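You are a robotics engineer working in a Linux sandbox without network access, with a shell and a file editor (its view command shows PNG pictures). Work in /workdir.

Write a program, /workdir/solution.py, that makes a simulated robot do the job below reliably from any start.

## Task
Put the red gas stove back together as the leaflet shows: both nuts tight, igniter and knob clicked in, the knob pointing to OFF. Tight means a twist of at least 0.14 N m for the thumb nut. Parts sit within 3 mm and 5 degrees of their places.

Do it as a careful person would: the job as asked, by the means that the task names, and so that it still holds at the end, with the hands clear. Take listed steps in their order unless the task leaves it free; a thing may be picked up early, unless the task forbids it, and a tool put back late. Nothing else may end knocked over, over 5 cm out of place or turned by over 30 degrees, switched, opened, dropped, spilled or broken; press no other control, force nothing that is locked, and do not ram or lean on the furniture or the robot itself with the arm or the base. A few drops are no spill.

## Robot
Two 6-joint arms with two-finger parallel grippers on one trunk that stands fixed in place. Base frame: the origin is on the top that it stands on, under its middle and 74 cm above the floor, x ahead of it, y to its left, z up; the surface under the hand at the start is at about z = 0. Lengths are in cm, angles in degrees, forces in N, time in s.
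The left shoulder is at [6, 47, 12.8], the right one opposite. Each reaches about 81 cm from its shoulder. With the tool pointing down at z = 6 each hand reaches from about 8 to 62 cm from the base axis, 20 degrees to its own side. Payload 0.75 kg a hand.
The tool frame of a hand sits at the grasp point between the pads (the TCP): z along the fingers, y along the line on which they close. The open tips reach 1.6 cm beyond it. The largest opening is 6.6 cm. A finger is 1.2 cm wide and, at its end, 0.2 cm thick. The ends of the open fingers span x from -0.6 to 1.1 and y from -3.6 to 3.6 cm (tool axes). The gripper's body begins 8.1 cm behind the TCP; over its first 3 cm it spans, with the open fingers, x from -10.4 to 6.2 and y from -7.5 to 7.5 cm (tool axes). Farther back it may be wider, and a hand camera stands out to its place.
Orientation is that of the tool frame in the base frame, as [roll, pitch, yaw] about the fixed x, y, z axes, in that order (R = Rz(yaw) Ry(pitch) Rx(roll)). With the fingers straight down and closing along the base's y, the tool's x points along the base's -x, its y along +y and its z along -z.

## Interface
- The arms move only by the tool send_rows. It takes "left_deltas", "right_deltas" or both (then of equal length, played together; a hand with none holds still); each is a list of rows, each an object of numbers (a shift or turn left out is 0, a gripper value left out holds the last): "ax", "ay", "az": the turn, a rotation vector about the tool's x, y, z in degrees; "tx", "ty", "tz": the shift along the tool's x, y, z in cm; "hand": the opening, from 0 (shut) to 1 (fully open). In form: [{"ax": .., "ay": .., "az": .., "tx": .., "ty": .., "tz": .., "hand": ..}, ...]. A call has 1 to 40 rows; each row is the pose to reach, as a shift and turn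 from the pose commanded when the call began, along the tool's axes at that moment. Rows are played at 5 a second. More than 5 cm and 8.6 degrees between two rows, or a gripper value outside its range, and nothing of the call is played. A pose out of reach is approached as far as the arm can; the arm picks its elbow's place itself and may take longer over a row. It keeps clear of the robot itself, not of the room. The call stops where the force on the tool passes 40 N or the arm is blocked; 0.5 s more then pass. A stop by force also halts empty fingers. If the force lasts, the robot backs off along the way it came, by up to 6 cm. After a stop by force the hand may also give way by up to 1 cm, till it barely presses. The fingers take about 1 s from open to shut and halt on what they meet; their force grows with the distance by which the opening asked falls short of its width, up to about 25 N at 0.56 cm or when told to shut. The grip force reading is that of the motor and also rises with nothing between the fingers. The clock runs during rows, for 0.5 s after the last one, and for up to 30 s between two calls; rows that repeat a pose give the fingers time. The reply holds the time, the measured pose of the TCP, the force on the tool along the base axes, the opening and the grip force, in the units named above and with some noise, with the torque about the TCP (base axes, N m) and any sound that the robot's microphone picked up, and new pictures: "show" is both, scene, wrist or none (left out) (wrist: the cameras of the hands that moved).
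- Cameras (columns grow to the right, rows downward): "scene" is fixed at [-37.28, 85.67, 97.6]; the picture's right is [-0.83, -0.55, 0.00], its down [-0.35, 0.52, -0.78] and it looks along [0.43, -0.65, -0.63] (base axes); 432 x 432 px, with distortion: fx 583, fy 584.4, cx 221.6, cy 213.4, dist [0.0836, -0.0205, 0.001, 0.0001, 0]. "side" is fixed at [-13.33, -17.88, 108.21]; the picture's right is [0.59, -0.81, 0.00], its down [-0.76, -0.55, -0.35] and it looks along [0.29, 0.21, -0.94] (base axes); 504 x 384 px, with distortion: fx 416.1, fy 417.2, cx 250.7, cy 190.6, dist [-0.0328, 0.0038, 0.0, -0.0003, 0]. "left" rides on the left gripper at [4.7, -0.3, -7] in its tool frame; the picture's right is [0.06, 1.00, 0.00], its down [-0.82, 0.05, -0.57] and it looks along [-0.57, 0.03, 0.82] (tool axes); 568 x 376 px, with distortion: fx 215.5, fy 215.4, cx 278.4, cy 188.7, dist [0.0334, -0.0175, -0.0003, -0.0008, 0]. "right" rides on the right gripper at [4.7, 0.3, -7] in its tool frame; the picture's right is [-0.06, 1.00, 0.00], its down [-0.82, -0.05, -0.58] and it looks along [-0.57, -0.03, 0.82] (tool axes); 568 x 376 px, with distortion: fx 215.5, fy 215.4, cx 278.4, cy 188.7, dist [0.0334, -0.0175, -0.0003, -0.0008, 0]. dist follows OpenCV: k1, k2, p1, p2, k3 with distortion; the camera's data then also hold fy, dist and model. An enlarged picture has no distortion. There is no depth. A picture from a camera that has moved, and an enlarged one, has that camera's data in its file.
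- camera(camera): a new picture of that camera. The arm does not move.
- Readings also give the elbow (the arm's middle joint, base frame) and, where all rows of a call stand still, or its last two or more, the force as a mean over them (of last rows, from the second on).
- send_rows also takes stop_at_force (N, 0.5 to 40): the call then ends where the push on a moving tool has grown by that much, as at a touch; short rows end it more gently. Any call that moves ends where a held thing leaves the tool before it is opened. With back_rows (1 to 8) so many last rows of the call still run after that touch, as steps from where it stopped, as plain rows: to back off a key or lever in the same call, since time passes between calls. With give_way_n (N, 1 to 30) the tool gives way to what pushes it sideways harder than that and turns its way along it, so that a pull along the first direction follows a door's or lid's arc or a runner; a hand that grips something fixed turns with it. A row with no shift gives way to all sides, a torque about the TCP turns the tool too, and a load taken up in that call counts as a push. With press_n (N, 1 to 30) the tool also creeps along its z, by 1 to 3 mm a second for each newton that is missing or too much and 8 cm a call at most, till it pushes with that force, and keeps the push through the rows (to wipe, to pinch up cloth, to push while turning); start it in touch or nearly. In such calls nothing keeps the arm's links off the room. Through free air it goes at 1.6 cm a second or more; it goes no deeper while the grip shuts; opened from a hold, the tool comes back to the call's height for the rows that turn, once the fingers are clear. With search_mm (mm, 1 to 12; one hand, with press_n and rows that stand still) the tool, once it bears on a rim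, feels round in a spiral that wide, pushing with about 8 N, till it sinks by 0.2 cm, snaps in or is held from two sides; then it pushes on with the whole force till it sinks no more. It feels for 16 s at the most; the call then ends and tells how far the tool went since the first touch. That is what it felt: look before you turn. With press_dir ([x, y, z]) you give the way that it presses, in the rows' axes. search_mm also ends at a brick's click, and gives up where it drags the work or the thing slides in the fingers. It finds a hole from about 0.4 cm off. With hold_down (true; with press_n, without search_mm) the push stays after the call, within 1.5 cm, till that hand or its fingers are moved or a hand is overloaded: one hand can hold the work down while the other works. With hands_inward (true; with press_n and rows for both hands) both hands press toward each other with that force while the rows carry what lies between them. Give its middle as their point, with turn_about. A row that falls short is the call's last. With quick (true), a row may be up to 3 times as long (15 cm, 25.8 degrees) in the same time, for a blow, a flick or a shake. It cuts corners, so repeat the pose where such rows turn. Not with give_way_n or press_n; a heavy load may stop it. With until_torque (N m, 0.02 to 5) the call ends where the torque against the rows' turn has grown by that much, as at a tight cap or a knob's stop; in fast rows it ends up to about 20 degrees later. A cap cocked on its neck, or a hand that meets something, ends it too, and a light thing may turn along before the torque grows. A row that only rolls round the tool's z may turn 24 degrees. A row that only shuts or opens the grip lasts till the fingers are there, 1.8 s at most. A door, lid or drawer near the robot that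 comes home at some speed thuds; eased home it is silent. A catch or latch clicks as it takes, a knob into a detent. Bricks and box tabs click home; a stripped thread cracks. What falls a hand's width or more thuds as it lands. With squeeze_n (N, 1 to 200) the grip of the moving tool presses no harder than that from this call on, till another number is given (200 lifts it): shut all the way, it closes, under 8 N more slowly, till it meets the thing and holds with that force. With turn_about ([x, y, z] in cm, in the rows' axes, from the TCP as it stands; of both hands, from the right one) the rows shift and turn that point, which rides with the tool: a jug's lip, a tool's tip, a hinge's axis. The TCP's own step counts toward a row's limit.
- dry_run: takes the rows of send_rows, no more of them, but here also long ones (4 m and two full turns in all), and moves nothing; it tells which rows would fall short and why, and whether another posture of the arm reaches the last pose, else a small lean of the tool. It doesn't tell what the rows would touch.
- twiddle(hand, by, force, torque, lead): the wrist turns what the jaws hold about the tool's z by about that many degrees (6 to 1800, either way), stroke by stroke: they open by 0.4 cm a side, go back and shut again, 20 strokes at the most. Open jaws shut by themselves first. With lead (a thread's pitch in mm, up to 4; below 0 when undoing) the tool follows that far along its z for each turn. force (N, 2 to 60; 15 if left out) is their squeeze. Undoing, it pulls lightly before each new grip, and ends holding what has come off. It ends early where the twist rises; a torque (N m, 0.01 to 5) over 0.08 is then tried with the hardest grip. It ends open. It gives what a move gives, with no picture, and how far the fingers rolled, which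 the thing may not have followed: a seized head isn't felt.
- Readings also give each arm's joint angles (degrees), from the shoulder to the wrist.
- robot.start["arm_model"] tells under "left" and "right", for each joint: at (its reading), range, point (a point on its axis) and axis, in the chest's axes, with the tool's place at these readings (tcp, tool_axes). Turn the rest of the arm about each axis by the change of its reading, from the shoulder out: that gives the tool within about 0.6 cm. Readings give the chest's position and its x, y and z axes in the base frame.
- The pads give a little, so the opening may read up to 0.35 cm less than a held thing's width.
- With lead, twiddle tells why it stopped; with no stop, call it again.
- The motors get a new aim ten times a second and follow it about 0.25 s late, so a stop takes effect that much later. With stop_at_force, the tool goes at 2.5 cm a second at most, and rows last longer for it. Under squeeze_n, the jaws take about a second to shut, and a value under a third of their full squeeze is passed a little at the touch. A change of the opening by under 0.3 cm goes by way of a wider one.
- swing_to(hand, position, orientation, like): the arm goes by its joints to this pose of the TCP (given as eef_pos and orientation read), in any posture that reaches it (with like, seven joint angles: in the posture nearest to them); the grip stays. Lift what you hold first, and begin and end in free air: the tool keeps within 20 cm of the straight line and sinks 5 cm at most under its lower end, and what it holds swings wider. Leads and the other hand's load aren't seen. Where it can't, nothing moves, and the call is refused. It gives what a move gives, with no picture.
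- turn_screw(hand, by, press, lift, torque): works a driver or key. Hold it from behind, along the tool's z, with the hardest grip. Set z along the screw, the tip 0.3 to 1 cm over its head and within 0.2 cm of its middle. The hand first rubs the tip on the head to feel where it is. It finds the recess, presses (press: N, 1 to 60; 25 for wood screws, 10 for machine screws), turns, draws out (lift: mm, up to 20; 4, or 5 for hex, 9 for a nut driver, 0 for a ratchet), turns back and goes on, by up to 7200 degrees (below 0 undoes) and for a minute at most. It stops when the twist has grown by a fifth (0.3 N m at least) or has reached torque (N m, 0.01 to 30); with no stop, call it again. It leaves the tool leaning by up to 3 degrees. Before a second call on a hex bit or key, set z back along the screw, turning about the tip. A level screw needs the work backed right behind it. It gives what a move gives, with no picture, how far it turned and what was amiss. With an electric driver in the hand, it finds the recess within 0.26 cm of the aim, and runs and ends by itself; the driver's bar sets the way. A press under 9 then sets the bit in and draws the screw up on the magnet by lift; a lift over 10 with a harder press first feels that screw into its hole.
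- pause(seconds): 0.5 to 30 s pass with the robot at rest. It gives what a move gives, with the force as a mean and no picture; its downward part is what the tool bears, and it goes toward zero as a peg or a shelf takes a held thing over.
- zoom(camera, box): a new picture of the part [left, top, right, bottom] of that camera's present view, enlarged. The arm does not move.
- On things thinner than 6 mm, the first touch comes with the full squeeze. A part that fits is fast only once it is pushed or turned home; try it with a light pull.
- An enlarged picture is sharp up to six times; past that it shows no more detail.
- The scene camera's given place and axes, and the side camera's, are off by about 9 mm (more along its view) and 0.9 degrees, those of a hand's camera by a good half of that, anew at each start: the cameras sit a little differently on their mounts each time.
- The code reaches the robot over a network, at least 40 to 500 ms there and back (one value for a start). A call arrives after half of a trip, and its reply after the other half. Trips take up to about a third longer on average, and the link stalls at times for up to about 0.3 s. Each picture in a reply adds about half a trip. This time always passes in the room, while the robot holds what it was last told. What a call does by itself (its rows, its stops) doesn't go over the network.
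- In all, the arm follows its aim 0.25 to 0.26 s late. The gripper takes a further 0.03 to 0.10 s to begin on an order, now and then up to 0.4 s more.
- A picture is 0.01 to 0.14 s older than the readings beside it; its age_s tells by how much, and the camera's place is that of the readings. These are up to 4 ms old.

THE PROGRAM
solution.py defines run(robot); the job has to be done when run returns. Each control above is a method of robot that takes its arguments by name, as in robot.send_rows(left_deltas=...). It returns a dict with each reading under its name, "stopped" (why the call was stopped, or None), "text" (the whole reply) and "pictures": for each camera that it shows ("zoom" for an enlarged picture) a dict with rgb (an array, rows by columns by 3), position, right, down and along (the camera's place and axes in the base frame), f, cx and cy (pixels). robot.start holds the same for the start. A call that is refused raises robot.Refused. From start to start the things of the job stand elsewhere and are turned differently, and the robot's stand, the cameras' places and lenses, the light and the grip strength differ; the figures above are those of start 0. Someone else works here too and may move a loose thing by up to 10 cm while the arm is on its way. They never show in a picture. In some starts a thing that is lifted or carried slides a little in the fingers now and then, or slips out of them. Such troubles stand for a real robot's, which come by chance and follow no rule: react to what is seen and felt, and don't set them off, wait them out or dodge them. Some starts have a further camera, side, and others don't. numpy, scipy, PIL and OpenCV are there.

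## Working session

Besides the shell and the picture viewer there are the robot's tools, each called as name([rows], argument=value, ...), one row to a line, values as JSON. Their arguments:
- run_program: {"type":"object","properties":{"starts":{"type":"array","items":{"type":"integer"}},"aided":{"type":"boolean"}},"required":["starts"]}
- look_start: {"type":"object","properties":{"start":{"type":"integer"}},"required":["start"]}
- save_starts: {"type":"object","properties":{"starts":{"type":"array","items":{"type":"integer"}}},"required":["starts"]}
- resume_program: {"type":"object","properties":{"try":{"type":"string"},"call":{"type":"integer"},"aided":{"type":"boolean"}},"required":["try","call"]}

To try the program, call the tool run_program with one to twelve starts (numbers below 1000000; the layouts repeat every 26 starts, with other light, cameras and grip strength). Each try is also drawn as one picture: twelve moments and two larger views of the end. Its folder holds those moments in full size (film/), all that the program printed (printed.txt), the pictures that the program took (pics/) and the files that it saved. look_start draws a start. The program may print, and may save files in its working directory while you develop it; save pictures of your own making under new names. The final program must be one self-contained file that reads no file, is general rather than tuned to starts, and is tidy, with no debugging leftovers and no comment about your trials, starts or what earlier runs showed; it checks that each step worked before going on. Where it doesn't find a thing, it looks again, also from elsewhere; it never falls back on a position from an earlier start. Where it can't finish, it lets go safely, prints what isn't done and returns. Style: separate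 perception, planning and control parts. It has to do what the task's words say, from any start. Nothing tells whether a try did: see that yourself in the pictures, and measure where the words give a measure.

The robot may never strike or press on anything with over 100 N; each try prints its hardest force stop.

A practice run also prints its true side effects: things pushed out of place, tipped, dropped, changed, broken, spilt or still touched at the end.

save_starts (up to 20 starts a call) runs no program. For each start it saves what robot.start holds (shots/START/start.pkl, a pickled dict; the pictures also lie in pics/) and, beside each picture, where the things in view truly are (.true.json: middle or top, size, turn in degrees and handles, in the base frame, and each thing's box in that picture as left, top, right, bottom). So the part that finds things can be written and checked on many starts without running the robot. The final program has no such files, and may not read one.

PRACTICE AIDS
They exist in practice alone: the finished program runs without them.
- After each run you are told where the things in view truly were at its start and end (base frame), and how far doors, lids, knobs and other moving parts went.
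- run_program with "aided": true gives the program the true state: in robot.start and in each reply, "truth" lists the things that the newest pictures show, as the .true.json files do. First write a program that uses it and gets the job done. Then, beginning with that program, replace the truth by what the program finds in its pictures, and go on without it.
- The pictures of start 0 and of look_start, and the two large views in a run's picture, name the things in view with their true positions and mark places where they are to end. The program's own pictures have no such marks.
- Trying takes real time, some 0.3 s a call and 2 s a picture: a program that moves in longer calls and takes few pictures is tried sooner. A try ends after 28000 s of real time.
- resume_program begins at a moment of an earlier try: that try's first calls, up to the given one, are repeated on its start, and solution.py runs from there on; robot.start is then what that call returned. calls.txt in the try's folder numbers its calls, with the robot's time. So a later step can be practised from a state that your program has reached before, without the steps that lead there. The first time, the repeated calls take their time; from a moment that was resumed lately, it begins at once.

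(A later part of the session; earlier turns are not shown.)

```bash
cd /workdir && ls && wc -l src/*.py && grep "read_nut\|EXC\|NO GRIP\|TROUBLE\|rivals nut\|!!" runs/021_*/dev.txt | cut -c1-260 | head -150
```

```text
__pycache__
dev
exp
mk.sh
pics
runs
shots
solution.py
src
src_ctx6
src_ctx7
start0
view
   143 src/00_head.py
   203 src/10_solids.py
   305 src/20_models.py
   173 src/30_edges.py
   158 src/35_find.py
    67 src/40_calibration.py
   179 src/45_sight.py
    46 src/50_chain.py
   291 src/60_plans.py
   236 src/70_arm.py
   432 src/80_skills.py
    50 src/90_job.py
  2283 total
runs/021_start157/dev.txt:  20    76   rivals nut 16 0.96(52,-37,0.0,y0,t0) 0.73(50,-21,0.0,y0,t0) 0.54(50,-21,0.0,y0,t0)
runs/021_start157/dev.txt:  20    76   rivals nut 16 0.73(50,-21,0.0,y0,t0) 0.54(50,-21,0.0,y0,t0) 0.00(50,-39,0.0,y0,t0)
runs/021_start157/dev.txt:  24   117   read_nut 2 True tilt 0->0 moved [0.2  0.3  0.23] turned 0 TRUE [-19.3 -25.2   0.8] foot 0.0 yaw -132 tilt 0 (mine [-19.2 -25.3   1. ] y-85 t0)
runs/021_start157/dev.txt:  38   158   rivals nut 2 0.87(57,-51,0.0,y0,t0) 0.05(35,-49,0.6,y-0,t0) 0.01(65,-37,0.0,y0,t0)
runs/021_start157/dev.txt:  42   168   read_nut 6 True tilt 0->0 moved [-0.31  0.29  0.19] turned 0 TRUE [ -3.9 -21.4   0.8] foot 0.0 yaw 90 tilt 0 (mine [ -3.7 -21.3   1. ] y-85 t0)
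runs/021_start157/dev.txt:  57   208   rivals nut 2 0.66(7,-18,0.0,y-0,t0) 0.00(-3,-33,0.0,y0,t0) 0.00(-3,-6,0.0,y-0,t0)
runs/021_start157/dev.txt:  61   222   read_nut 11 True tilt 0->180 moved [0.04 0.04 0.27] turned 180 TRUE [-33.9 -30.6   0.8] foot 0.0 yaw 67 tilt 180 (mine [-33.7 -30.8   1.1] y95 t180)
runs/021_start157/dev.txt:  75   258   rivals nut 2 0.51(43,-22,0.0,y-0,t0) 0.01(49,-33,0.0,y-0,t0) 0.00(22,-11,1.8,y-0,t0)
runs/021_start157/dev.txt:  79   268   read_nut 15 False tilt 0->0 moved [0. 0. 0.] turned 0 TRUE [-4.4 21.9  1. ] foot -0.3 yaw 104 tilt 56 (mine [-4.6 22.   0.8] y-85 t0)
runs/021_start157/dev.txt:  82   275   rivals nut 2 0.33(7,-18,0.0,y-0,t0) 0.01(5,-4,0.0,y-0,t0) 0.00(35,-11,1.8,y0,t0)
runs/021_start157/dev.txt:  86   287   read_nut 17 False tilt 0->0 moved [0. 0. 0.] turned 0 TRUE [-4.4 21.9  1. ] foot -0.3 yaw 104 tilt 56 (mine [-4.6 22.   0.8] y-85 t0)
runs/021_start157/dev.txt:  89   295   rivals nut 2 0.17(7,-18,0.0,y0,t0) 0.01(5,-4,0.0,y0,t0) 0.00(-3,-5,0.0,y0,t0)
runs/021_start157/dev.txt:  91   304   rivals nut 4 0.19(6,-18,0.0,y-0,t0) 0.00(-2,-6,0.0,y0,t0)
runs/021_start157/dev.txt:  98   322   rivals nut 6 0.13(6,-18,0.0,y-0,t0) 0.01(34,-8,1.8,y0,t0) 0.01(32,-10,1.8,y0,t0)
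runs/021_start157/dev.txt: 105   345   rivals nut 12 0.13(6,-18,0.0,y-0,t0) 0.01(3,5,0.0,y0,t0) 0.01(34,-8,1.8,y0,t0)
runs/021_start157/dev.txt: 110   370   rivals nut 16 0.13(6,-18,0.0,y-0,t0) 0.01(3,5,0.0,y0,t0) 0.01(32,-11,1.8,y-0,t0)
runs/021_start157/dev.txt: 115   394   rivals nut 20 0.13(6,-18,0.0,y-0,t0) 0.02(3,6,0.0,y-0,t0) 0.01(32,-11,1.8,y-0,t0)
runs/021_start157/dev.txt: 115   394   rivals nut 20 0.13(6,-18,0.0,y-0,t0) 0.02(3,6,0.0,y-0,t0) 0.01(32,-11,1.8,y-0,t0)
runs/021_start157/dev.txt: 120   433   read_nut 19 True tilt 0->90 moved [ 0.02 -0.02  0.8 ] turned 126 TRUE [-4.4 21.9  1. ] foot -0.3 yaw 104 tilt 56 (mine [-4.6 22.1  1.6] y-87 t90)
runs/021_start157/dev.txt: 132   464   rivals nut 2 0.57(4,-21,0.0,y0,t0) 0.00(33,-12,1.8,y0,t0) 0.00(-3,-31,0.0,y0,t0)
runs/021_start157/dev.txt: 136   480   read_nut 23 False tilt 0->0 moved [0. 0. 0.] turned 0 TRUE [ -6.1 -14.8   1. ] foot -0.6 yaw -57 tilt 56 (mine [ -5.9 -14.8   0.8] y-85 t0)
runs/021_start157/dev.txt: 139   491   rivals nut 2 0.30(43,-22,0.0,y-0,t0) 0.04(41,-38,1.1,y-0,t0) 0.00(51,-30,0.0,y0,t0)
runs/021_start157/dev.txt: 141   500   rivals nut 4 0.34(43,-22,0.0,y-0,t0) 0.01(41,-38,1.1,y-0,t0) 0.00(38,-26,0.0,y0,t0)
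runs/021_start157/dev.txt: 145   514   read_nut 25 False tilt 0->0 moved [0. 0. 0.] turned 0 TRUE [ -6.1 -14.8   1. ] foot -0.6 yaw -57 tilt 56 (mine [ -6.  -14.9   0.8] y-85 t0)
runs/021_start157/dev.txt: 148   526   rivals nut 2 0.15(43,-22,0.0,y-0,t0) 0.04(40,-38,1.1,y0,t0) 0.01(32,-13,1.8,y-0,t0)
runs/021_start157/dev.txt: 150   536   rivals nut 4 0.17(43,-22,0.0,y-0,t0) 0.06(44,-35,1.1,y-0,t0) 0.04(40,-38,1.1,y-0,t0)
runs/021_start157/dev.txt: 157   554   rivals nut 6 0.11(43,-22,0.0,y0,t0) 0.01(54,-31,0.0,y0,t0) 0.01(10,1,0.0,y-0,t0)
runs/021_start157/dev.txt: 164   575   rivals nut 12 0.11(43,-22,0.0,y0,t0) 0.01(35,-8,1.8,y-0,t0) 0.01(32,-11,1.8,y-0,t0)
runs/021_start157/dev.txt: 169   600   rivals nut 16 0.11(43,-22,0.0,y-0,t0) 0.01(31,-11,1.8,y0,t0) 0.01(34,-8,1.8,y0,t0)
runs/021_start157/dev.txt: 174   626   rivals nut 20 0.11(43,-22,0.0,y-0,t0) 0.01(32,-11,1.8,y-0,t0) 0.01(34,-9,1.8,y-0,t0)
runs/021_start157/dev.txt: 174   626   rivals nut 20 0.11(43,-22,0.0,y-0,t0) 0.01(32,-11,1.8,y-0,t0) 0.01(34,-9,1.8,y-0,t0)
runs/021_start157/dev.txt: 179   666   read_nut 27 False tilt 0->0 moved [0. 0. 0.] turned 0 TRUE [ -6.1 -14.8   1. ] foot -0.6 yaw -57 tilt 56 (mine [ -6.1 -15.1   0.8] y-85 t0)
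runs/021_start157/dev.txt: 182   678   rivals nut 2 0.07(43,-22,0.0,y-0,t0) 0.05(41,-38,1.1,y0,t0) 0.00(49,-33,0.0,y0,t0)
runs/021_start157/dev.txt: 184   688   rivals nut 4 0.08(43,-22,0.0,y-0,t0) 0.05(39,-42,1.1,y-0,t0) 0.03(41,-38,1.1,y0,t0)
runs/021_start157/dev.txt: 191   706   rivals nut 6 0.05(43,-23,0.0,y0,t0) 0.01(32,-10,1.8,y0,t0) 0.01(34,-8,1.8,y0,t0)
runs/021_start157/dev.txt: 198   728   rivals nut 12 0.05(43,-23,0.0,y0,t0) 0.01(35,-9,1.8,y-0,t0) 0.01(32,-11,1.8,y-0,t0)
runs/021_start157/dev.txt: 203   753   rivals nut 16 0.05(43,-23,0.0,y0,t0) 0.01(35,-9,1.8,y0,t0) 0.01(32,-12,1.8,y-0,t0)
runs/021_start157/dev.txt: 208   779   rivals nut 20 0.05(43,-23,0.0,y0,t0) 0.01(35,-9,1.8,y-0,t0) 0.01(32,-11,1.8,y-0,t0)
runs/021_start157/dev.txt: 208   779   rivals nut 20 0.05(43,-23,0.0,y0,t0) 0.01(35,-9,1.8,y-0,t0) 0.01(32,-11,1.8,y-0,t0)
runs/021_start157/dev.txt: 208   779 EXC the thumb nut is nowhere to be seen
runs/021_start157/dev.txt: 213   821   rivals nut 2 0.06(40,-33,1.1,y-0,t0) 0.04(32,-44,0.6,y0,t0) 0.03(44,-22,0.0,y0,t0)
runs/021_start157/dev.txt: 215   832   rivals nut 4 0.07(43,-22,0.0,y0,t0) 0.05(43,-28,0.0,y-0,t0) 0.04(46,-29,0.0,y0,t0)
runs/021_start157/dev.txt: 223   854   rivals nut 6 0.04(43,-22,0.0,y-0,t0) 0.03(11,21,0.0,y-0,t0) 0.03(43,-40,1.1,y0,t0)
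runs/021_start157/dev.txt: 230   876   rivals nut 12 0.04(43,-22,0.0,y-0,t0) 0.03(43,-40,1.1,y0,t0) 0.01(32,-11,1.8,y-0,t0)
runs/021_start157/dev.txt: 235   902   rivals nut 16 0.05(43,-22,0.0,y0,t0) 0.01(32,-11,1.8,y-0,t0) 0.01(34,-9,1.8,y0,t0)
runs/021_start157/dev.txt: 240   926   rivals nut 20 0.05(43,-22,0.0,y0,t0) 0.02(3,6,0.0,y0,t0) 0.01(32,-11,1.8,y-0,t0)
runs/021_start157/dev.txt: 240   926   rivals nut 20 0.05(43,-22,0.0,y0,t0) 0.02(3,6,0.0,y0,t0) 0.01(32,-11,1.8,y-0,t0)
runs/021_start157/dev.txt: 245   965   read_nut 29 True tilt 0->0 moved [ 0.23 -0.09  0.25] turned 0 TRUE [-7.5 24.   1. ] foot -0.3 yaw -1 tilt 56 (mine [-7.7 24.1  1.1] y-85 t0)
runs/021_start157/dev.txt: 252   980 TROUBLE Trouble the fingers did not close on the thumb nut 
runs/021_start157/dev.txt: 252   980 EXC the fingers did not close on the thumb nut
runs/021_start157/dev.txt: 257   990   rivals nut 2 0.41(4,-21,0.0,y0,t0) 0.00(14,-18,0.0,y0,t0) 0.00(-5,-36,0.0,y0,t0)
runs/021_start157/dev.txt: 261  1006   read_nut 33 False tilt 0->0 moved [0. 0. 0.] turned 0 TRUE [ -6.1 -14.8   1. ] foot -0.6 yaw -57 tilt 56 (mine [ -6.1 -15.1   0.8] y-85 t0)
runs/021_start157/dev.txt: 264  1017   rivals nut 2 0.03(43,-22,0.0,y-0,t0) 0.02(32,-13,1.8,y-0,t0) 0.01(41,-38,1.1,y0,t0)
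runs/021_start157/dev.txt: 266  1027   rivals nut 4 0.04(43,-22,0.0,y-0,t0) 0.01(53,-30,0.0,y0,t0) 0.01(40,-38,1.1,y-0,t0)
runs/021_start157/dev.txt: 273  1045   rivals nut 6 0.04(43,-40,1.1,y0,t0) 0.02(43,-22,0.0,y-0,t0) 0.01(34,-9,1.8,y0,t0)
runs/021_start157/dev.txt: 280  1067   rivals nut 12 0.04(43,-40,1.1,y0,t0) 0.02(43,-22,0.0,y-0,t0) 0.01(32,-11,1.8,y-0,t0)
runs/021_start157/dev.txt: 285  1092   rivals nut 16 0.03(43,-23,0.0,y-0,t0) 0.01(3,6,0.0,y0,t0) 0.01(32,-11,1.8,y-0,t0)
runs/021_start157/dev.txt: 290  1117   rivals nut 20 0.03(43,-23,0.0,y-0,t0) 0.01(3,6,0.0,y-0,t0) 0.01(32,-11,1.8,y-0,t0)
runs/021_start157/dev.txt: 290  1117   rivals nut 20 0.03(43,-23,0.0,y-0,t0) 0.01(3,6,0.0,y-0,t0) 0.01(32,-11,1.8,y-0,t0)
runs/021_start157/dev.txt: 290  1117 EXC the thumb nut is nowhere to be seen
runs/021_start157/dev.txt: 295  1160   rivals nut 2 0.04(31,-44,0.6,y0,t0) 0.03(43,-23,0.0,y0,t0) 0.01(53,-15,0.0,y0,t0)
runs/021_start157/dev.txt: 297  1170   rivals nut 4 0.04(43,-22,0.0,y-0,t0) 0.03(31,-44,0.6,y-0,t0) 0.01(54,-21,0.0,y-0,t0)
runs/021_start157/dev.txt: 305  1192   rivals nut 6 0.03(43,-23,0.0,y-0,t0) 0.02(43,-40,1.1,y0,t0) 0.01(12,21,0.0,y-0,t0)
runs/021_start157/dev.txt: 312  1214   rivals nut 12 0.03(43,-23,0.0,y-0,t0) 0.02(43,-40,1.1,y0,t0) 0.01(31,-10,1.8,y-0,t0)
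runs/021_start157/dev.txt: 317  1240   rivals nut 16 0.03(43,-23,0.0,y-0,t0) 0.01(2,6,0.0,y0,t0) 0.01(34,-8,1.8,y0,t0)
runs/021_start157/dev.txt: 322  1265   rivals nut 20 0.03(43,-23,0.0,y-0,t0) 0.02(3,6,0.0,y0,t0) 0.01(32,-11,1.8,y-0,t0)
runs/021_start157/dev.txt: 322  1265   rivals nut 20 0.03(43,-23,0.0,y-0,t0) 0.02(3,6,0.0,y0,t0) 0.01(32,-11,1.8,y-0,t0)
runs/021_start157/dev.txt: 327  1302   read_nut 35 True tilt 0->90 moved [-0.2   0.16  0.32] turned 179 TRUE [-7.4 24.1  1. ] foot 0.0 yaw 4 tilt 90 (mine [-7.5 24.4  1.1] y-89 t90)
runs/021_start157/dev.txt: 339  1334   rivals nut 2 0.56(28,-20,1.8,y-0,t0) 0.11(27,-20,1.8,y0,t0) 0.02(38,-30,0.0,y-0,t0)
runs/021_start157/dev.txt: 343  1349   read_nut 39 True tilt 0->0 moved [-0.2   0.1   0.07] turned 0 TRUE [ -6.1 -14.8   1. ] foot -0.6 yaw -57 tilt 56 (mine [ -6.  -14.8   0.9] y-85 t0)
runs/021_start157/dev.txt: 347  1367   rivals nut 2 0.08(44,-36,1.1,y0,t0) 0.02(43,-22,0.0,y-0,t0) 0.02(32,-13,1.8,y0,t0)
runs/021_start157/dev.txt: 349  1376   rivals nut 4 0.02(43,-22,0.0,y-0,t0) 0.01(40,-38,1.1,y-0,t0) 0.00(39,-26,0.0,y0,t0)
runs/021_start157/dev.txt: 356  1395   rivals nut 6 0.10(12,22,0.0,y-0,t0) 0.01(43,-23,0.0,y-0,t0) 0.01(26,-19,1.8,y0,t0)
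runs/021_start157/dev.txt: 363  1417   rivals nut 12 0.01(43,-23,0.0,y-0,t0) 0.01(26,-19,1.8,y0,t0) 0.01(26,-44,0.0,y0,t0)
runs/021_start157/dev.txt: 368  1442   rivals nut 16 0.02(43,-23,0.0,y-0,t0) 0.01(26,-19,1.8,y0,t0) 0.00(2,26,0.0,y0,t0)
runs/021_start157/dev.txt: 373  1466   rivals nut 20 0.02(3,6,0.0,y0,t0) 0.02(43,-23,0.0,y-0,t0) 0.01(26,-19,1.8,y0,t0)
runs/021_start157/dev.txt: 373  1466   rivals nut 20 0.02(3,6,0.0,y0,t0) 0.02(43,-23,0.0,y-0,t0) 0.01(26,-19,1.8,y0,t0)
runs/021_start157/dev.txt: 373  1466 EXC the thumb nut is nowhere to be seen
runs/021_start157/dev.txt: 378  1508   rivals nut 2 0.02(53,-16,0.0,y0,t0) 0.01(46,-29,0.0,y0,t0) 0.01(31,-44,0.6,y0,t0)
runs/021_start157/dev.txt: 380  1518   rivals nut 4 0.05(44,-28,0.0,y-0,t0) 0.02(32,-44,0.6,y0,t0) 0.02(43,-22,0.0,y0,t0)
runs/021_start157/dev.txt: 388  1539   rivals nut 6 0.11(11,22,0.0,y-0,t0) 0.02(28,-18,1.8,y-0,t0) 0.01(43,-23,0.0,y-0,t0)
runs/021_start157/dev.txt: 395  1561   rivals nut 12 0.02(28,-18,1.8,y-0,t0) 0.01(43,-23,0.0,y-0,t0) 0.00(26,-19,1.8,y-0,t0)
runs/021_start157/dev.txt: 400  1586   rivals nut 16 0.02(28,-18,1.8,y-0,t0) 0.01(43,-23,0.0,y-0,t0) 0.00(26,-19,1.8,y-0,t0)
runs/021_start157/dev.txt: 405  1610   rivals nut 20 0.02(28,-18,1.8,y-0,t0) 0.01(43,-23,0.0,y-0,t0) 0.00(26,-19,1.8,y-0,t0)
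runs/021_start157/dev.txt: 405  1610   rivals nut 20 0.02(28,-18,1.8,y-0,t0) 0.01(43,-23,0.0,y-0,t0) 0.00(26,-19,1.8,y-0,t0)
runs/021_start167/dev.txt:  20    75   rivals nut 16 0.69(35,-52,0.0,y0,t0) 0.57(26,-29,0.0,y0,t0) 0.01(1,6,0.0,y0,t0)
runs/021_start167/dev.txt:  20    75   rivals nut 16 0.57(26,-29,0.0,y0,t0) 0.01(1,6,0.0,y0,t0) 0.00(39,-33,1.1,y-0,t0)
runs/021_start167/dev.txt:  24   112   read_nut 2 True tilt 0->0 moved [ 0.17 -0.06 -0.1 ] turned 0 TRUE [ 11.3 -44.    0.8] foot 0.0 yaw 107 tilt 0 (mine [ 11.6 -44.    0.7] y-2 t0)
runs/021_start167/dev.txt:  36   141   rivals nut 2 0.30(44,-59,0.0,y-0,t0) 0.03(44,-42,1.1,y0,t0) 0.02(42,-42,1.1,y-0,t0)
runs/021_start167/dev.txt:  38   150   rivals nut 4 0.32(44,-59,0.0,y0,t0) 0.07(45,-43,1.1,y-0,t0) 0.03(44,-39,1.1,y0,t0)
runs/021_start167/dev.txt:  45   165   rivals nut 6 0.43(44,-60,0.0,y0,t0) 0.02(39,-33,1.1,y-0,t0) 0.01(11,26,0.0,y0,t0)
runs/021_start167/dev.txt:  49   176   read_nut 6 True tilt 0->90 moved [-0.22  0.08  0.32] turned 90 TRUE [  2.9 -20.8   1. ] foot 0.0 yaw -96 tilt 90 (mine [  3.  -20.8   1.1] y-109 t90)
runs/021_start167/dev.txt:  63   214   rivals nut 2 0.90(6,-28,0.0,y0,t0) 0.04(18,-36,0.6,y-0,t0) 0.00(20,-1,1.8,y-0,t0)
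runs/021_start167/dev.txt:  67   226   read_nut 10 True tilt 0->90 moved [0.45 0.2  0.08] turned 165 TRUE [ 20.2 -52.3   1. ] foot -0.3 yaw -72 tilt 90 (mine [ 20.7 -52.    0.9] y-109 t90)
runs/021_start167/dev.txt:  80   272   rivals nut 2 0.54(-1,-12,0.0,y0,t0) 0.00(18,-5,1.8,y0,t0) 0.00(-5,-27,0.0,y0,t0)
runs/021_start167/dev.txt:  84   282   read_nut 14 True tilt 0->180 moved [-0.08 -0.06  0.14] turned 180 TRUE [-17.3 -19.8   0.8] foot 0.0 yaw 46 tilt 180 (mine [-17.1 -20.    1. ] y178 t180)
runs/021_start167/dev.txt: 107   336   rivals nut 2 0.40(9,-4,0.0,y-0,t0) 0.01(19,10,0.3,y0,t0) 0.00(-3,-24,0.0,y0,t0)
runs/021_start167/dev.txt: 111   348   read_nut 19 True tilt 0->0 moved [-0.12 -0.02  0.3 ] turned 0 TRUE [-22.8  -3.4   1. ] foot -0.6 yaw 133 tilt 56 (mine [-23.1  -3.7   1.1] y-2 t0)
runs/021_start167/dev.txt: 126   389   rivals nut 2 0.60(30,-4,1.8,y0,t0) 0.00(26,-20,0.0,y0,t0) 0.00(30,-19,0.0,y0,t0)
runs/021_start167/dev.txt: 130   406   read_nut 23 False tilt 0->0 moved [0. 0. 0.] turned 0 TRUE [-13.6   4.9   1. ] foot -0.6 yaw -43 tilt 56 (mine [-13.6   4.6   0.8] y-2 t0)
runs/021_start167/dev.txt: 133   416   rivals nut 2 0.22(9,-4,0.0,y0,t0) 0.01(20,10,0.3,y0,t0)
runs/021_start167/dev.txt: 135   426   rivals nut 4 0.23(8,-4,0.0,y-0,t0) 0.05(28,-4,1.8,y0,t0) 0.00(27,-2,1.8,y0,t0)
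runs/021_start167/dev.txt: 142   444   rivals nut 6 0.17(9,-3,0.0,y0,t0) 0.03(30,-6,1.8,y-0,t0) 0.01(12,26,0.0,y0,t0)
runs/021_start167/dev.txt: 149   465   rivals nut 12 0.17(9,-3,0.0,y0,t0) 0.02(20,-32,0.6,y0,t0) 0.01(12,26,0.0,y0,t0)
runs/021_start167/dev.txt: 154   490   rivals nut 16 0.17(9,-3,0.0,y0,t0) 0.02(28,-4,1.8,y0,t0) 0.02(12,19,0.3,y-0,t0)
runs/021_start167/dev.txt: 159   515   rivals nut 20 0.17(9,-3,0.0,y0,t0) 0.02(28,-4,1.8,y0,t0) 0.01(4,5,0.0,y-0,t0)
runs/021_start167/dev.txt: 159   515   rivals nut 20 0.17(9,-3,0.0,y0,t0) 0.02(28,-4,1.8,y0,t0) 0.01(4,5,0.0,y-0,t0)
runs/021_start167/dev.txt: 164   564   read_nut 25 False tilt 0->0 moved [0. 0. 0.] turned 0 TRUE [-13.6   4.9   1. ] foot -0.6 yaw -43 tilt 56 (mine [-13.6   5.    0.8] y-2 t0)
runs/021_start167/dev.txt: 167   580   rivals nut 2 0.09(9,-4,0.0,y0,t0) 0.01(4,-5,0.0,y-0,t0) 0.00(22,9,0.3,y-0,t0)
runs/021_start167/dev.txt: 169   591   rivals nut 4 0.11(8,-4,0.0,y0,t0) 0.00(29,-5,1.8,y0,t0) 0.00(26,-1,1.8,y0,t0)
runs/021_start167/dev.txt: 176   609   rivals nut 6 0.08(8,-3,0.0,y0,t0) 0.01(14,26,0.0,y0,t0) 0.00(35,29,0.2,y-0,t0)
runs/021_start167/dev.txt: 183   631   rivals nut 12 0.08(8,-3,0.0,y0,t0) 0.03(19,-32,0.6,y-0,t0) 0.01(10,-34,0.0,y0,t0)
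runs/021_start167/dev.txt: 188   656   rivals nut 16 0.08(8,-3,0.0,y0,t0) 0.03(11,27,0.0,y-0,t0) 0.01(14,26,0.0,y0,t0)
runs/021_start167/dev.txt: 193   680   rivals nut 20 0.08(8,-3,0.0,y0,t0) 0.06(30,-6,1.8,y0,t0) 0.00(13,2,0.0,y0,t0)
runs/021_start167/dev.txt: 193   680   rivals nut 20 0.08(8,-3,0.0,y0,t0) 0.06(30,-6,1.8,y0,t0) 0.00(13,2,0.0,y0,t0)
runs/021_start167/dev.txt: 193   680 EXC the thumb nut is nowhere to be seen
runs/021_start167/dev.txt: 198   722   rivals nut 2 0.15(9,-3,0.0,y0,t0) 0.11(9,-2,0.0,y0,t0) 0.01(20,8,0.3,y-0,t0)
runs/021_start167/dev.txt: 200   734   rivals nut 4 0.16(9,-3,0.0,y0,t0) 0.10(9,-2,0.0,y0,t0) 0.00(30,-12,1.8,y-0,t0)
runs/021_start167/dev.txt: 208   756   rivals nut 6 0.08(9,-3,0.0,y0,t0) 0.05(44,-42,1.1,y-0,t0) 0.03(29,-6,1.8,y-0,t0)
runs/021_start167/dev.txt: 215   778   rivals nut 12 0.08(9,-3,0.0,y0,t0) 0.05(44,-42,1.1,y-0,t0) 0.03(19,-32,0.6,y-0,t0)
runs/021_start167/dev.txt: 220   804   rivals nut 16 0.08(9,-3,0.0,y0,t0) 0.06(30,-6,1.8,y0,t0) 0.05(44,-42,1.1,y-0,t0)
runs/021_start167/dev.txt: 225   829   rivals nut 20 0.08(9,-3,0.0,y0,t0) 0.06(30,-6,1.8,y0,t0) 0.05(44,-42,1.1,y-0,t0)
runs/021_start167/dev.txt: 225   829   rivals nut 20 0.08(9,-3,0.0,y0,t0) 0.06(30,-6,1.8,y0,t0) 0.05(44,-42,1.1,y-0,t0)
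runs/021_start167/dev.txt: 230   878   read_nut 27 True tilt 0->180 moved [-0.14  0.01  0.26] turned 180 TRUE [7.9 3.9 2.6] foot 1.8 yaw 106 tilt 180 (mine [7.7 4.  2.9] y178 t180)
runs/021_start167/dev.txt: 259   941   rivals nut 2 0.89(7,-21,0.0,y0,t0) 0.01(3,-5,0.0,y0,t0) 0.00(19,-11,1.8,y0,t0)
runs/021_start167/dev.txt: 263   962   read_nut 33 True tilt 0->0 moved [ 0.03 -0.17  0.36] turned 0 TRUE [-13.7   4.1   1. ] foot -0.6 yaw -42 tilt 56 (mine [-13.6   4.9   1.2] y-2 t0)
runs/021_start167/dev.txt: 263   962 NO GRIP
runs/021_start167/dev.txt: 267   974   read_nut 35 True tilt 0->0 moved [-0.02 -0.05  0.06] turned 0 TRUE [-15.8 -12.9   0.8] foot 0.0 yaw 177 tilt 0 (mine [-15.9 -12.4   0.9] y-2 t0)
runs/021_start167/dev.txt: 284  1012   rivals nut 2 0.90(1,-21,0.0,y0,t0) 0.01(18,-12,1.8,y-0,t0) 0.00(-6,-30,0.0,y0,t0)
runs/021_start168/dev.txt:  20    73   rivals nut 16 0.51(12,-23,0.0,y0,t0) 0.37(28,-32,0.6,y-0,t0) 0.01(27,-34,0.6,y-0,t0)
runs/021_start168/dev.txt:  20    73   rivals nut 16 0.37(28,-32,0.6,y-0,t0) 0.01(27,-34,0.6,y-0,t0) 0.00(5,-2,0.0,y-0,t0)
runs/021_start168/dev.txt:  24   108   read_nut 2 True tilt 0->0 moved [-0.39 -0.09 -0.13] turned 0 TRUE [ 22.2 -24.8   0.8] foot 0.0 yaw -138 tilt 0 (mine [ 22.  -24.7   0.7] y95 t0)
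runs/021_start168/dev.txt:  28   119   rivals nut 2 0.90(13,-15,0.0,y0,t0) 0.03(40,-6,1.8,y-0,t0) 0.00(1,-34,0.0,y0,t0)
runs/021_start168/dev.txt:  32   126   read_nut 5 True tilt 0->0 moved [0.37 0.62 0.08] turned 0 TRUE [29.3 -7.2  1.4] foot 0.6 yaw -54 tilt 0 (mine [29.3 -7.3  1.4] y95 t0)
runs/021_start168/dev.txt:  45   160   rivals nut 2 0.95(6,-24,0.0,y0,t0) 0.00(17,-24,0.0,y0,t0) 0.00(-7,-9,0.0,y0,t0)
runs/021_start168/dev.txt:  49   169   read_nut 9 True tilt 0->0 moved [-0.03  0.04  0.1 ] turned 0 TRUE [ 14.1 -24.3   0.8] foot 0.0 yaw -138 tilt 0 (mine [ 14.  -24.3   0.9] y95 t0)
runs/021_start168/dev.txt:  60   200   !! right None right hand out of reach, approached as far as the arm can: row 15 (row 15: the arm would meet the robot's body; short by 1.5 cm and 0.0 degrees) w 2.07 at [  2.1 -16.5  10.2]
runs/021_start168/dev.txt:  67   212   rivals nut 2 0.95(2,-23,0.0,y0,t0) 0.00(13,-16,0.0,y0,t0) 0.00(-4,-32,0.0,y0,t0)
runs/021_start168/dev.txt:  71   218   read_nut 13 True tilt 0->0 moved [ 0.73 -1.04  0.08] turned 0 TRUE [ 25.2 -29.3   0.8] foot 0.0 yaw 25 tilt 0 (mine [ 25.3 -29.4   0.9] y95 t0)
runs/021_start168/dev.txt:  87   256   rivals nut 2 0.43(46,-54,0.0,y0,t0) 0.06(46,-38,1.1,y-0,t0) 0.05(44,-37,1.1,y-0,t0)
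runs/021_start168/dev.txt:  91   265   read_nut 17 True tilt 0->0 moved [-0.12 -0.02  0.13] turned 0 TRUE [ 22.9 -34.5   0.8] foot 0.0 yaw 74 tilt 0 (mine [ 22.8 -34.7   0.9] y95 t0)
runs/021_start168/dev.txt: 104   296   rivals nut 2 0.59(36,-11,1.8,y0,t0) 0.02(21,7,0.0,y0,t0) 0.00(22,-14,0.0,y0,t0)
runs/021_start168/dev.txt: 108   308   read_nut 21 True tilt 0->90 moved [-0.03  0.18  0.51] turned 120 TRUE [50.1 11.7  1. ] foot -0.4 yaw -83 tilt 90 (mine [50.2 11.6  1.3] y-81 t90)
runs/021_start168/dev.txt: 123   348   rivals nut 2 0.69(7,-27,0.0,y-0,t0) 0.01(29,-43,0.6,y-0,t0) 0.01(19,-21,0.0,y0,t0)
runs/021_start168/dev.txt: 127   362   read_nut 25 True tilt 0->90 moved [-0.01 -0.08  0.52] turned 97 TRUE [ 8.1 -1.8  2.9] foot 1.7 yaw 145 tilt 90 (mine [ 8.  -1.7  3.1] y-81 t90)
runs/021_start168/dev.txt: 127   362 NO GRIP
runs/021_start168/dev.txt: 131   384   read_nut 27 True tilt 0->180 moved [-0.07  0.1   1.02] turned 180 TRUE [ 27.1 -28.9   1. ] foot -0.5 yaw -175 tilt 56 (mine [ 27.1 -29.    1.8] y-85 t180)
runs/021_start168/dev.txt: 145   422   rivals nut 2 1.09(37,-8,1.8,y0,t0) 0.02(46,-11,1.8,y-0,t0) 0.01(21,7,0.0,y0,t0)
runs/021_start168/dev.txt: 149   435   read_nut 31 True tilt 90->90 moved [0.   0.02 0.05] turned 0 TRUE [ 8.1 -1.8  2.9] foot 1.7 yaw 145 tilt 90 (mine [ 8.  -1.8  3.2] y-81 t90)
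runs/021_start168/dev.txt: 149   435 NO GRIP
```

```bash
cd /workdir && cat src/80_skills.py
```

```text
# ======================================================================================
# Control: looking round, taking and putting
# ======================================================================================

class Fitter:
    """Both arms at work on the scene."""

    def __init__(self, robot):
        self.arms = [Arm(robot, side) for side in ('left', 'right')]
        self.arm = self.arms[0]  # the one at work
        self.scene = Scene([arm.chain.shoulder for arm in self.arms])
        self.sight = Sight(self.scene)
        self.album = []
        self.hunts = 0

    # ---- going about ----

    def load(self, arm):
        return next((thing for thing in self.scene.things if thing.holder is arm), None)

    def go(self, arm, goal, **options):
        thing = self.load(arm)
        points = apply(thing.local, thing.kind.skin) if thing else None
        arm.follow(plan_way(arm, drawn_in(arm, goal), self.scene.obstacles(thing), points), **options)

    def park(self, arm):
        goal = outpost(arm, arm.sign * 15, 25, 22)
        if distance(arm.frame[:3, 3], goal[:3, 3]) > 3:
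            self.go(arm, goal)

    def call_up(self, arm):
        """Puts this arm to work, and gets the other out of its way."""
        for other in self.arms:
            if other is not arm:
                self.park(other)
        self.arm = arm

    def shoot(self, goal):
        """Takes a picture from as near to this pose as there is room, and adds it to the album."""
        arm = self.arm
        self.go(arm, backed_off(arm, goal, self.scene.obstacles()), opening=FULL_OPENING, show='wrist')
        self.album.append((arm, arm.joints.copy(), arm.reply['pictures'][arm.side]))

    # ---- looking round ----

    def views(self, first=0):
        return [arm.view(picture, joints, FULL_OPENING) for arm, joints, picture in self.album[first:]]

    def pan(self, bearings, radius, height, lean):
        """Takes pictures round the arm's stand; bearings count outward."""
        for bearing in bearings:
            self.shoot(outpost(self.arm, self.arm.sign * bearing, radius, height, lean))

    def pictures(self):
        return [picture for arm, _, picture in self.album if arm is self.arm]

    def survey(self):
        """Draws both hands in and takes the first pictures."""
        for arm in self.arms:
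            arm.swing(arm.solve(outpost(arm, arm.joints[0], 16, 28, -10)))
        for self.arm in self.arms:
            self.pan(*PANS[0])
            self.arm.table = table_tone(self.pictures())

    def calibrate(self, arm, stove):
        """Calibrates an arm on views of the stove; gives the stove's pose as this arm sees it."""
        self.call_up(arm)
        guess, sightings = stove.frame, []
        arm.mount = find_fingers(self.pictures(), arm.mount, FULL_OPENING)[0]
        for stance in CALIBRATION_POSES:
            self.shoot(short_of(arm, stove.frame[:3, 3], *stance))
            view = arm.look()
            fit = spot_stove(view, guess)
            if fit.support > 0.5:
                sightings.append((arm.joints.copy(), inverse(view.frame) @ fit.frame, fit))
                guess = raised(levelled(fit.frame), -fit.frame[2, 3])
            if len(sightings) == 4:
                mount, finger_fit = find_fingers(self.pictures(), arm.mount, FULL_OPENING)
                arm.offsets, arm.mount, guess = calibrate(arm.chain, mount, finger_fit, sightings, guess)
                return levelled(guess)
        raise Trouble(f'the {arm.side} camera does not make out the stove')

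    def take_bearings(self):
        """Finds the stove and the leaflet, and calibrates both arms so that they agree on where the stove is."""
        stove, leaflet = Thing(CASE, np.eye(4)), Thing(LEAFLET, np.eye(4))
        views = self.views()
        for thing, middle, half in ((stove, (32, 0), (34, 40)), (leaflet, (52, 0), (24, 40))):
            self.sight.search(views, thing, middle, half, least=0)
            self.scene.things.append(thing)
        seen = [self.calibrate(arm, stove) for arm in self.arms]
        stove.put(blend(*seen, 0.5))
        for arm, frame in zip(self.arms, seen):
            arm.rebase(stove.frame @ inverse(frame))
        self.sight.search(self.views(), leaflet, (52, 0), (24, 40), least=0)

    def find_parts(self):
        """Finds the loose parts, the rack with the prongs and the board with the igniter."""
        views = self.views()
        for kind in (PLATE, RACK, BOARD, BODY, RING, CAP, KNOB, NUT, NUT):
            thing = Thing(kind, np.eye(4))
            self.scene.things.append(thing)
            content, places = {RACK: (PRONG, PRONGS_IN_RACK), BOARD: (IGNITER, [IGNITER_IN_BOARD])}.get(kind, (None, ()))
            for place in places:
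                self.scene.things.append(Thing(content, place, thing, home=Seat(thing, place, HOLDER_DEPTH)))
            if not self.sight.search(views, thing, least=0.15):
                self.hunt(thing)

    def look_round(self, thing):
        """Looks for a thing near where it was last seen, from higher up, and then everywhere."""
        place, first, missing = thing.middle, len(self.album), thing
        self.call_up(min(self.arms, key=lambda arm: (self.load(arm) is not None, arm is not self.arm)))
        for stances in SEARCH_POSES:
            for stance in stances:
                self.shoot(short_of(self.arm, place, *stance))
            missing = self.sight.relocate(self.views(first), thing, place[:2], 14)
            if missing is None:
                return
        self.hunt(missing)

    def hunt(self, thing):
        """Looks for a thing all over the table, in ever wider rings."""
        first, self.hunts = len(self.album), self.hunts + 1
        arms = sorted(self.arms, key=lambda arm: distance(arm.chain.shoulder, thing.middle))
        for pan, arm in itertools.product(PANS[::-1], arms):
            if self.hunts <= MOST_HUNTS and self.load(arm) is None:
                self.call_up(arm)
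                self.pan(*pan)
                if self.sight.search(self.views(first), thing):
                    return
        if self.hunts > MOST_HUNTS or not self.sight.search(self.views(first), thing, least=0.1):
            raise DeadEnd(f'the {thing.kind.name} is nowhere to be seen')

    def close_up(self, thing, *points):
        return self.arm.zoom(np.vstack([thing.skin, *points]))

    def check_on(self, thing):
        """Corrects the pose of a thing under the hand; tells whether it is there."""
        view = self.arm.look()
        found = self.sight.track_root(view, thing.root) and (thing.holder is None or self.sight.track_rider(view, thing))
        if found and thing.kind is KNOB:
            self.sight.read_pointer(view, thing)
        return found

    def miss(self, thing):
        """Notes that a thing is not where it was thought to be, and looks for it."""
        self.sight.refuted.append((thing.root.kind, thing.root.frame))
        self.look_round(thing)

    def examine(self, nut):
        """Looks at a loose nut from the top and from the side; tells whether it is there, and notes how it rests."""
        self.call_up(nearest(self.arms, nut.frame))
        views = []
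        for stance in NUT_STANCES:
            self.shoot(viewpoint(self.arm, self.scene, nut, *stance))
            views.append(self.arm.zoom(nut.middle + grid(*[(-1.6, 1.6)] * 3, 4)))
        return self.sight.read_nut(*views, nut)

    # ---- taking ----

    def reach_for(self, thing, move):
        """Brings the open fingers round a thing; gives False if it turns out to lie otherwise than planned."""
        arm, grip = move.arm, move.grip
        self.call_up(arm)
        thing.put(move.source, thing.holder)
        thing.grip = grip
        height = headroom(apply(thing.frame @ grip.tool, finger_points(grip.width / 2)), self.scene.bodies(), 1.5)
        self.go(arm, raised(thing.frame @ grip.tool, height), opening=grip.gape, show='wrist')
        if not self.check_on(thing):
            self.miss(thing)
            return False
        if distance(thing.frame[:3, 3], move.source[:3, 3]) > 1.5 or angle_between(thing.frame, move.source) > 15:
            return False
        self.close_in(thing)
        return True

    def close_in(self, thing):
        """Lowers the open fingers round a thing; for a flat thing they feel for the table."""
        arm, grip = self.arm, thing.grip
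        flat = apply(thing.frame @ grip.tool, finger_points(grip.gape))[:, 2].min() < 0.15

        def goal():
            return raised(thing.frame @ grip.tool, 0.4 * flat)

        arm.move(goal(), 0.8)
        for _ in range(3):
            arm.settle(goal(), grip.pad, 0.07, (-0.15, 0.15))
            self.sight.track(self.close_up(thing), thing, 0.15, 0.05, 0.3, 3, least=0.3)
            error = arm.error(goal(), grip.pad)
            if np.hypot(*error[:2]) < 0.13 and abs(error[2]) < 0.2:
                break
        if np.abs(error).max() > 0.45:
            raise Trouble(f'the hand does not get to the {thing.kind.name}')
        if flat:
            arm.land(raised(goal(), -0.5), grip.pad)
            arm.sink(raised(goal(), -0.65), grip.pad)

    def lift(self, thing):
        """Closes the fingers on a thing and lifts it clear."""
        arm, grip = self.arm, thing.grip
        arm.set_fingers(0)
        if not arm.holds(grip):
            raise Trouble(f'the fingers did not close on the {thing.kind.name}')
        if thing.holder is None:
            thing.home = Seat(None, thing.frame)
        thing.put(thing.frame, arm)
        thing.local[1, 3] += (grip.pad - apply(thing.local @ grip.tool, grip.pad))[1]
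        self.lift_clear(thing)

    def lift_clear(self, thing):
        self.arm.rise(headroom(thing.skin, self.scene.bodies(thing), 1.0) + 0.5, 0.4)

    def let_go(self, gape):
        """Opens the fingers and takes them up and away."""
        arm = self.arm
        arm.set_fingers(gape)
        height = headroom(apply(arm.frame, finger_points(arm.opening)), self.scene.bodies(), 1.5)
        arm.rise(max(height, 3), show='wrist')

    # ---- putting ----

    def approach(self, thing, seat):
        """Brings the held thing over its seat; gives the seat, turned as it suits the arm, and whether it is seen."""
        arm, grip = thing.holder, replace(thing.grip, tool=inverse(thing.local))
        frame = best_seating(arm, thing.kind, seat, grip, self.scene.obstacles(thing))[1]
        seat = replace(seat, local=seat.local @ inverse(seat.frame) @ frame, depth=max(seat.depth - grip.short, 0))
        height = headroom(apply(frame, thing.kind.skin), self.scene.bodies(thing), 1.8)
        self.call_up(arm)
        self.go(arm, raised(frame, max(height, seat.depth + 2.5)) @ grip.tool, show='wrist')
        return seat, self.sight_seat(thing, seat)

    def sight_seat(self, thing, seat):
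        """Measures the held thing and its seat anew; tells whether the seat was seen."""
        if not self.arm.holds(thing.grip):
            raise Trouble(f'the {thing.kind.name} is no longer in the hand')
        view = self.arm.look()
        seen = seat.holder is None or self.sight.track_root(view, seat.holder.root)
        if seen and seat.holder and seat.holder.kind is PLATE:
            self.sight.track(view, seat.holder, 0.05, 0.03, 0.1, 0.4, least=0.55, reach=4)
        if not self.sight.track_held(self.close_up(thing, seat.frame[:3, 3]), thing) and seat is not thing.home:
            raise Trouble(f'the {thing.kind.name} does not lie in the hand as it should')
        if seat.thread and tilt_of(thing.local) < 169:
            raise Trouble(f'the {thing.kind.name} lies crooked in the hand')
        return seen

    def put(self, thing, seat):
        """Lowers the held thing into its seat, and keeps hold of it."""
        arm = thing.holder
        turned, seen = self.approach(thing, seat)
        if not seen:
            self.look_round(seat.holder.root)
            turned, _ = self.approach(thing, seat)

        def goal(height, peck):
            return raised(turned.frame @ shift(*np.multiply(peck, seat.peck)), height) @ inverse(thing.local)

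        arm.sounds.clear()
        for peck in PECKS:
            arm.move(goal(turned.depth + 0.45, peck), 0.8, show='wrist')
            self.sight_seat(thing, seat)
            foot = thing.local[:3, 3]
            arm.settle(goal(turned.depth + 0.45, peck), foot, 0.2, (-0.2, 0.3))
            with suppress(Bump):
                arm.land(goal(max(turned.depth - 0.3, 0), peck), foot)
                if self.push_home(goal(0, peck), foot, turned):
                    return
            if seat.clicks and 'heard: snap' in arm.sounds:
                return
            arm.rise(0.4)
        raise Trouble(f'the {thing.kind.name} does not go into its place')

    def push_home(self, goal, foot, seat):
        """Sinks the foot of a held thing to the goal; presses harder only on what is in its guide and has to click."""
        arm = self.arm
        height = arm.sink(goal, foot)
        for force in (5, 10, 14, 20):
            if 'heard: snap' in arm.sounds if seat.clicks else height < 0.15:
                break
            if force > 5 and not (seat.clicks and height < seat.depth - 0.25):
                break
            arm.press(force, foot)
            height = arm.error(goal, foot)[2]
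        if seat.clicks:
            return 'heard: snap' in arm.sounds
        return seat.holder is None or height < max(0.4 * seat.depth, 0.2) and np.hypot(*arm.error(goal, foot)[:2]) < 0.5

    def seat(self, thing, seat):
        """Notes that the thing in the hand now belongs to its seat."""
        thing.put(seat.frame @ turn(z=yaw_of(inverse(seat.frame) @ thing.frame)), seat.holder)

    def screw_down(self, nut, seat):
        """Turns a nut, stroke by stroke, till it has twice in a row resisted with the twist of a tight one."""
        arm, top = self.arm, nut.local
        tool = inverse(nut.frame) @ arm.frame
        tool[:2, 3] -= apply(tool, nut.grip.pad)[:2]
        nut.grip = replace(nut.grip, tool=tool)
        wrist, gape, turned, resisted = arm.joints[5], nut.grip.width + 0.65, 0, 0
        for stroke in range(MOST_STROKES):
            angle = STROKE / 2 if resisted else STROKE
            resisted = resisted + 1 if arm.roll(angle, 0, until_torque=TIGHT) else 0
            turned += 0 if resisted else angle
            nut.local = raised(top, -min(PITCH * turned / 360, top[2, 3] - seat.local[2, 3] + seat.thread))
            if resisted == 2:
                arm.roll(wrist + STROKE / 2 - arm.command[5], gape)
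                return
            check = stroke % 4 == 0 or resisted or not arm.holds(nut.grip)
            arm.roll(wrist - arm.command[5], gape, show='wrist' if check else 'none')
            if check:
                self.sight.track_root(arm.look(), nut.root)
                off, askew = self.sight.misfit([self.close_up(nut)], nut)
                if turned < 360 and (off > 0.5 or askew > 12):
                    raise Trouble('the nut has come off its stud')
            arm.settle(nut.frame @ tool, nut.grip.pad, 0.08 if check else 0.15, (-0.2, 0.2), tries=3)
        raise DeadEnd('a nut does not get tight')

    def register(self, thing):
        """Corrects the pose of what a thing rests on, by all but the thing itself; gives the change."""
        root, holder, local = thing.root, thing.holder, thing.local
        before = root.frame
        thing.put(thing.frame)
        self.sight.track_root(self.arm.look(), root)
        thing.holder, thing.local = holder, local
        return root.frame @ inverse(before)

    def inspect(self, thing, seat, leniency=1.0):
        """Looks at a thing from above and from the side; tells whether it sits in its seat, else finds where it is."""
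        self.register(thing)
        above, size = self.close_up(thing), thing.kind.size
        self.shoot(viewpoint(self.arm, self.scene, thing, 5 + size / 2, 3 + size / 4, 20, yaw_of(self.arm.frame)))
        above.carry(self.register(thing))
        views = [above, self.close_up(thing)]
        off, askew = self.sight.misfit(views, thing)
        if off < 0.35 * leniency and askew < seat.play * leniency:
            thing.home = seat
            return True
        if not self.sight.track_astray(views, thing):
            self.look_round(thing)
        return False

    def release(self, thing, seat, leniency=1.0):
        """Lets go of a thing in its seat; tells whether it is there."""
        self.let_go(thing.grip.gape)
        if seat.holder is None:
            thing.home = seat
            return self.check_on(thing)
        return seat.clicks or self.inspect(thing, seat, leniency)

    # ---- fitting ----

    def bring(self, thing, seat, spare_seats):
        """Moves a thing to its seat, by way of stops if need be, and keeps hold of it there."""
        for _ in range(MOST_MOVES):
            if thing.kind is NUT and not self.examine(thing):
                self.miss(thing)
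                continue
            move = plan_step(self.scene, self.arms, thing, seat, spare_seats)
            if move is None:
                raise Trouble(f'no way to move the {thing.kind.name}')
            if self.reach_for(thing, move):
                self.lift(thing)
                self.put(thing, move.seat)
                self.seat(thing, move.seat)
                if move.seat is seat:
                    return move.arm
                self.release(thing, move.seat)
        raise Trouble(f'the {thing.kind.name} keeps getting away')

    def empty_hand(self, thing):
        """Puts a thing back if it is still in the hand, and takes the hand away; tells whether it was."""
        if thing.holder in self.arms:
            self.arm = thing.holder
            if self.arm.holds(thing.grip):
                self.lift_clear(thing)
                self.put(thing, thing.home)
                self.seat(thing, thing.home)
                return self.release(thing, thing.home)
            if level_distance(thing.middle, thing.home.frame[:3, 3]) < 12:
                thing.put(thing.home.frame, thing.home.holder)
            else:
                thing.put(shift(*thing.middle[:2]))
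        self.let_go(thing.grip.gape if thing.grip else FULL_OPENING)
        return False

    def install(self, thing, seat, spare_seats=()):
        """Fits a thing in its seat, and tries again where that goes wrong."""
        arm, upset = None, False
        for attempt in range(MOST_ATTEMPTS):
            try:
                if upset and not self.empty_hand(thing):
                    self.look_round(thing)
                upset = False
                if not (arm and is_fast(thing, seat)):
                    arm = self.bring(thing, seat, spare_seats)
                elif seat.thread and not self.reach_for(thing, Move(arm, thing.grip, thing.frame, seat)):
                    continue
                if seat.thread:
                    self.screw_down(thing, seat)
                if self.release(thing, seat, 1 + 0.15 * attempt):
                    return
                print(f'Trying again: the {thing.kind.name} does not sit right.')
            except Trouble as trouble:
                print(f'Trying again: {trouble}.')
                upset = True
        raise DeadEnd(f'the {thing.kind.name} could not be fitted')

    def wind_up(self):
        """Sets down whatever is held, and takes both hands clear."""
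        for self.arm in self.arms:
            thing = self.load(self.arm)
            with suppress(Trouble, DeadEnd):
                if thing:
                    self.empty_hand(thing)
            with suppress(Trouble):
                if self.load(self.arm):
                    self.lay_down(thing)
            with suppress(Trouble):
                if self.arm.opening < FULL_OPENING - 0.3:
                    self.let_go(max(self.arm.opening + 1, 3))
                self.park(self.arm)

    def lay_down(self, thing):
        """Lowers the held thing onto a free part of the table by feel, and lets go."""
        arm = self.arm
        for place in free_places(self.scene, thing, [arm], 1):
            goal = place @ pose(axes=thing.frame[:3, :3])
            goal = raised(goal, -apply(goal, thing.kind.skin)[:, 2].min()) @ inverse(thing.local)
            self.go(arm, raised(goal, 2.5))
            with suppress(Bump):
                arm.sink(raised(goal, -1), thing.grip.pad)
            thing.put(thing.frame)
            self.let_go(thing.grip.gape)
```

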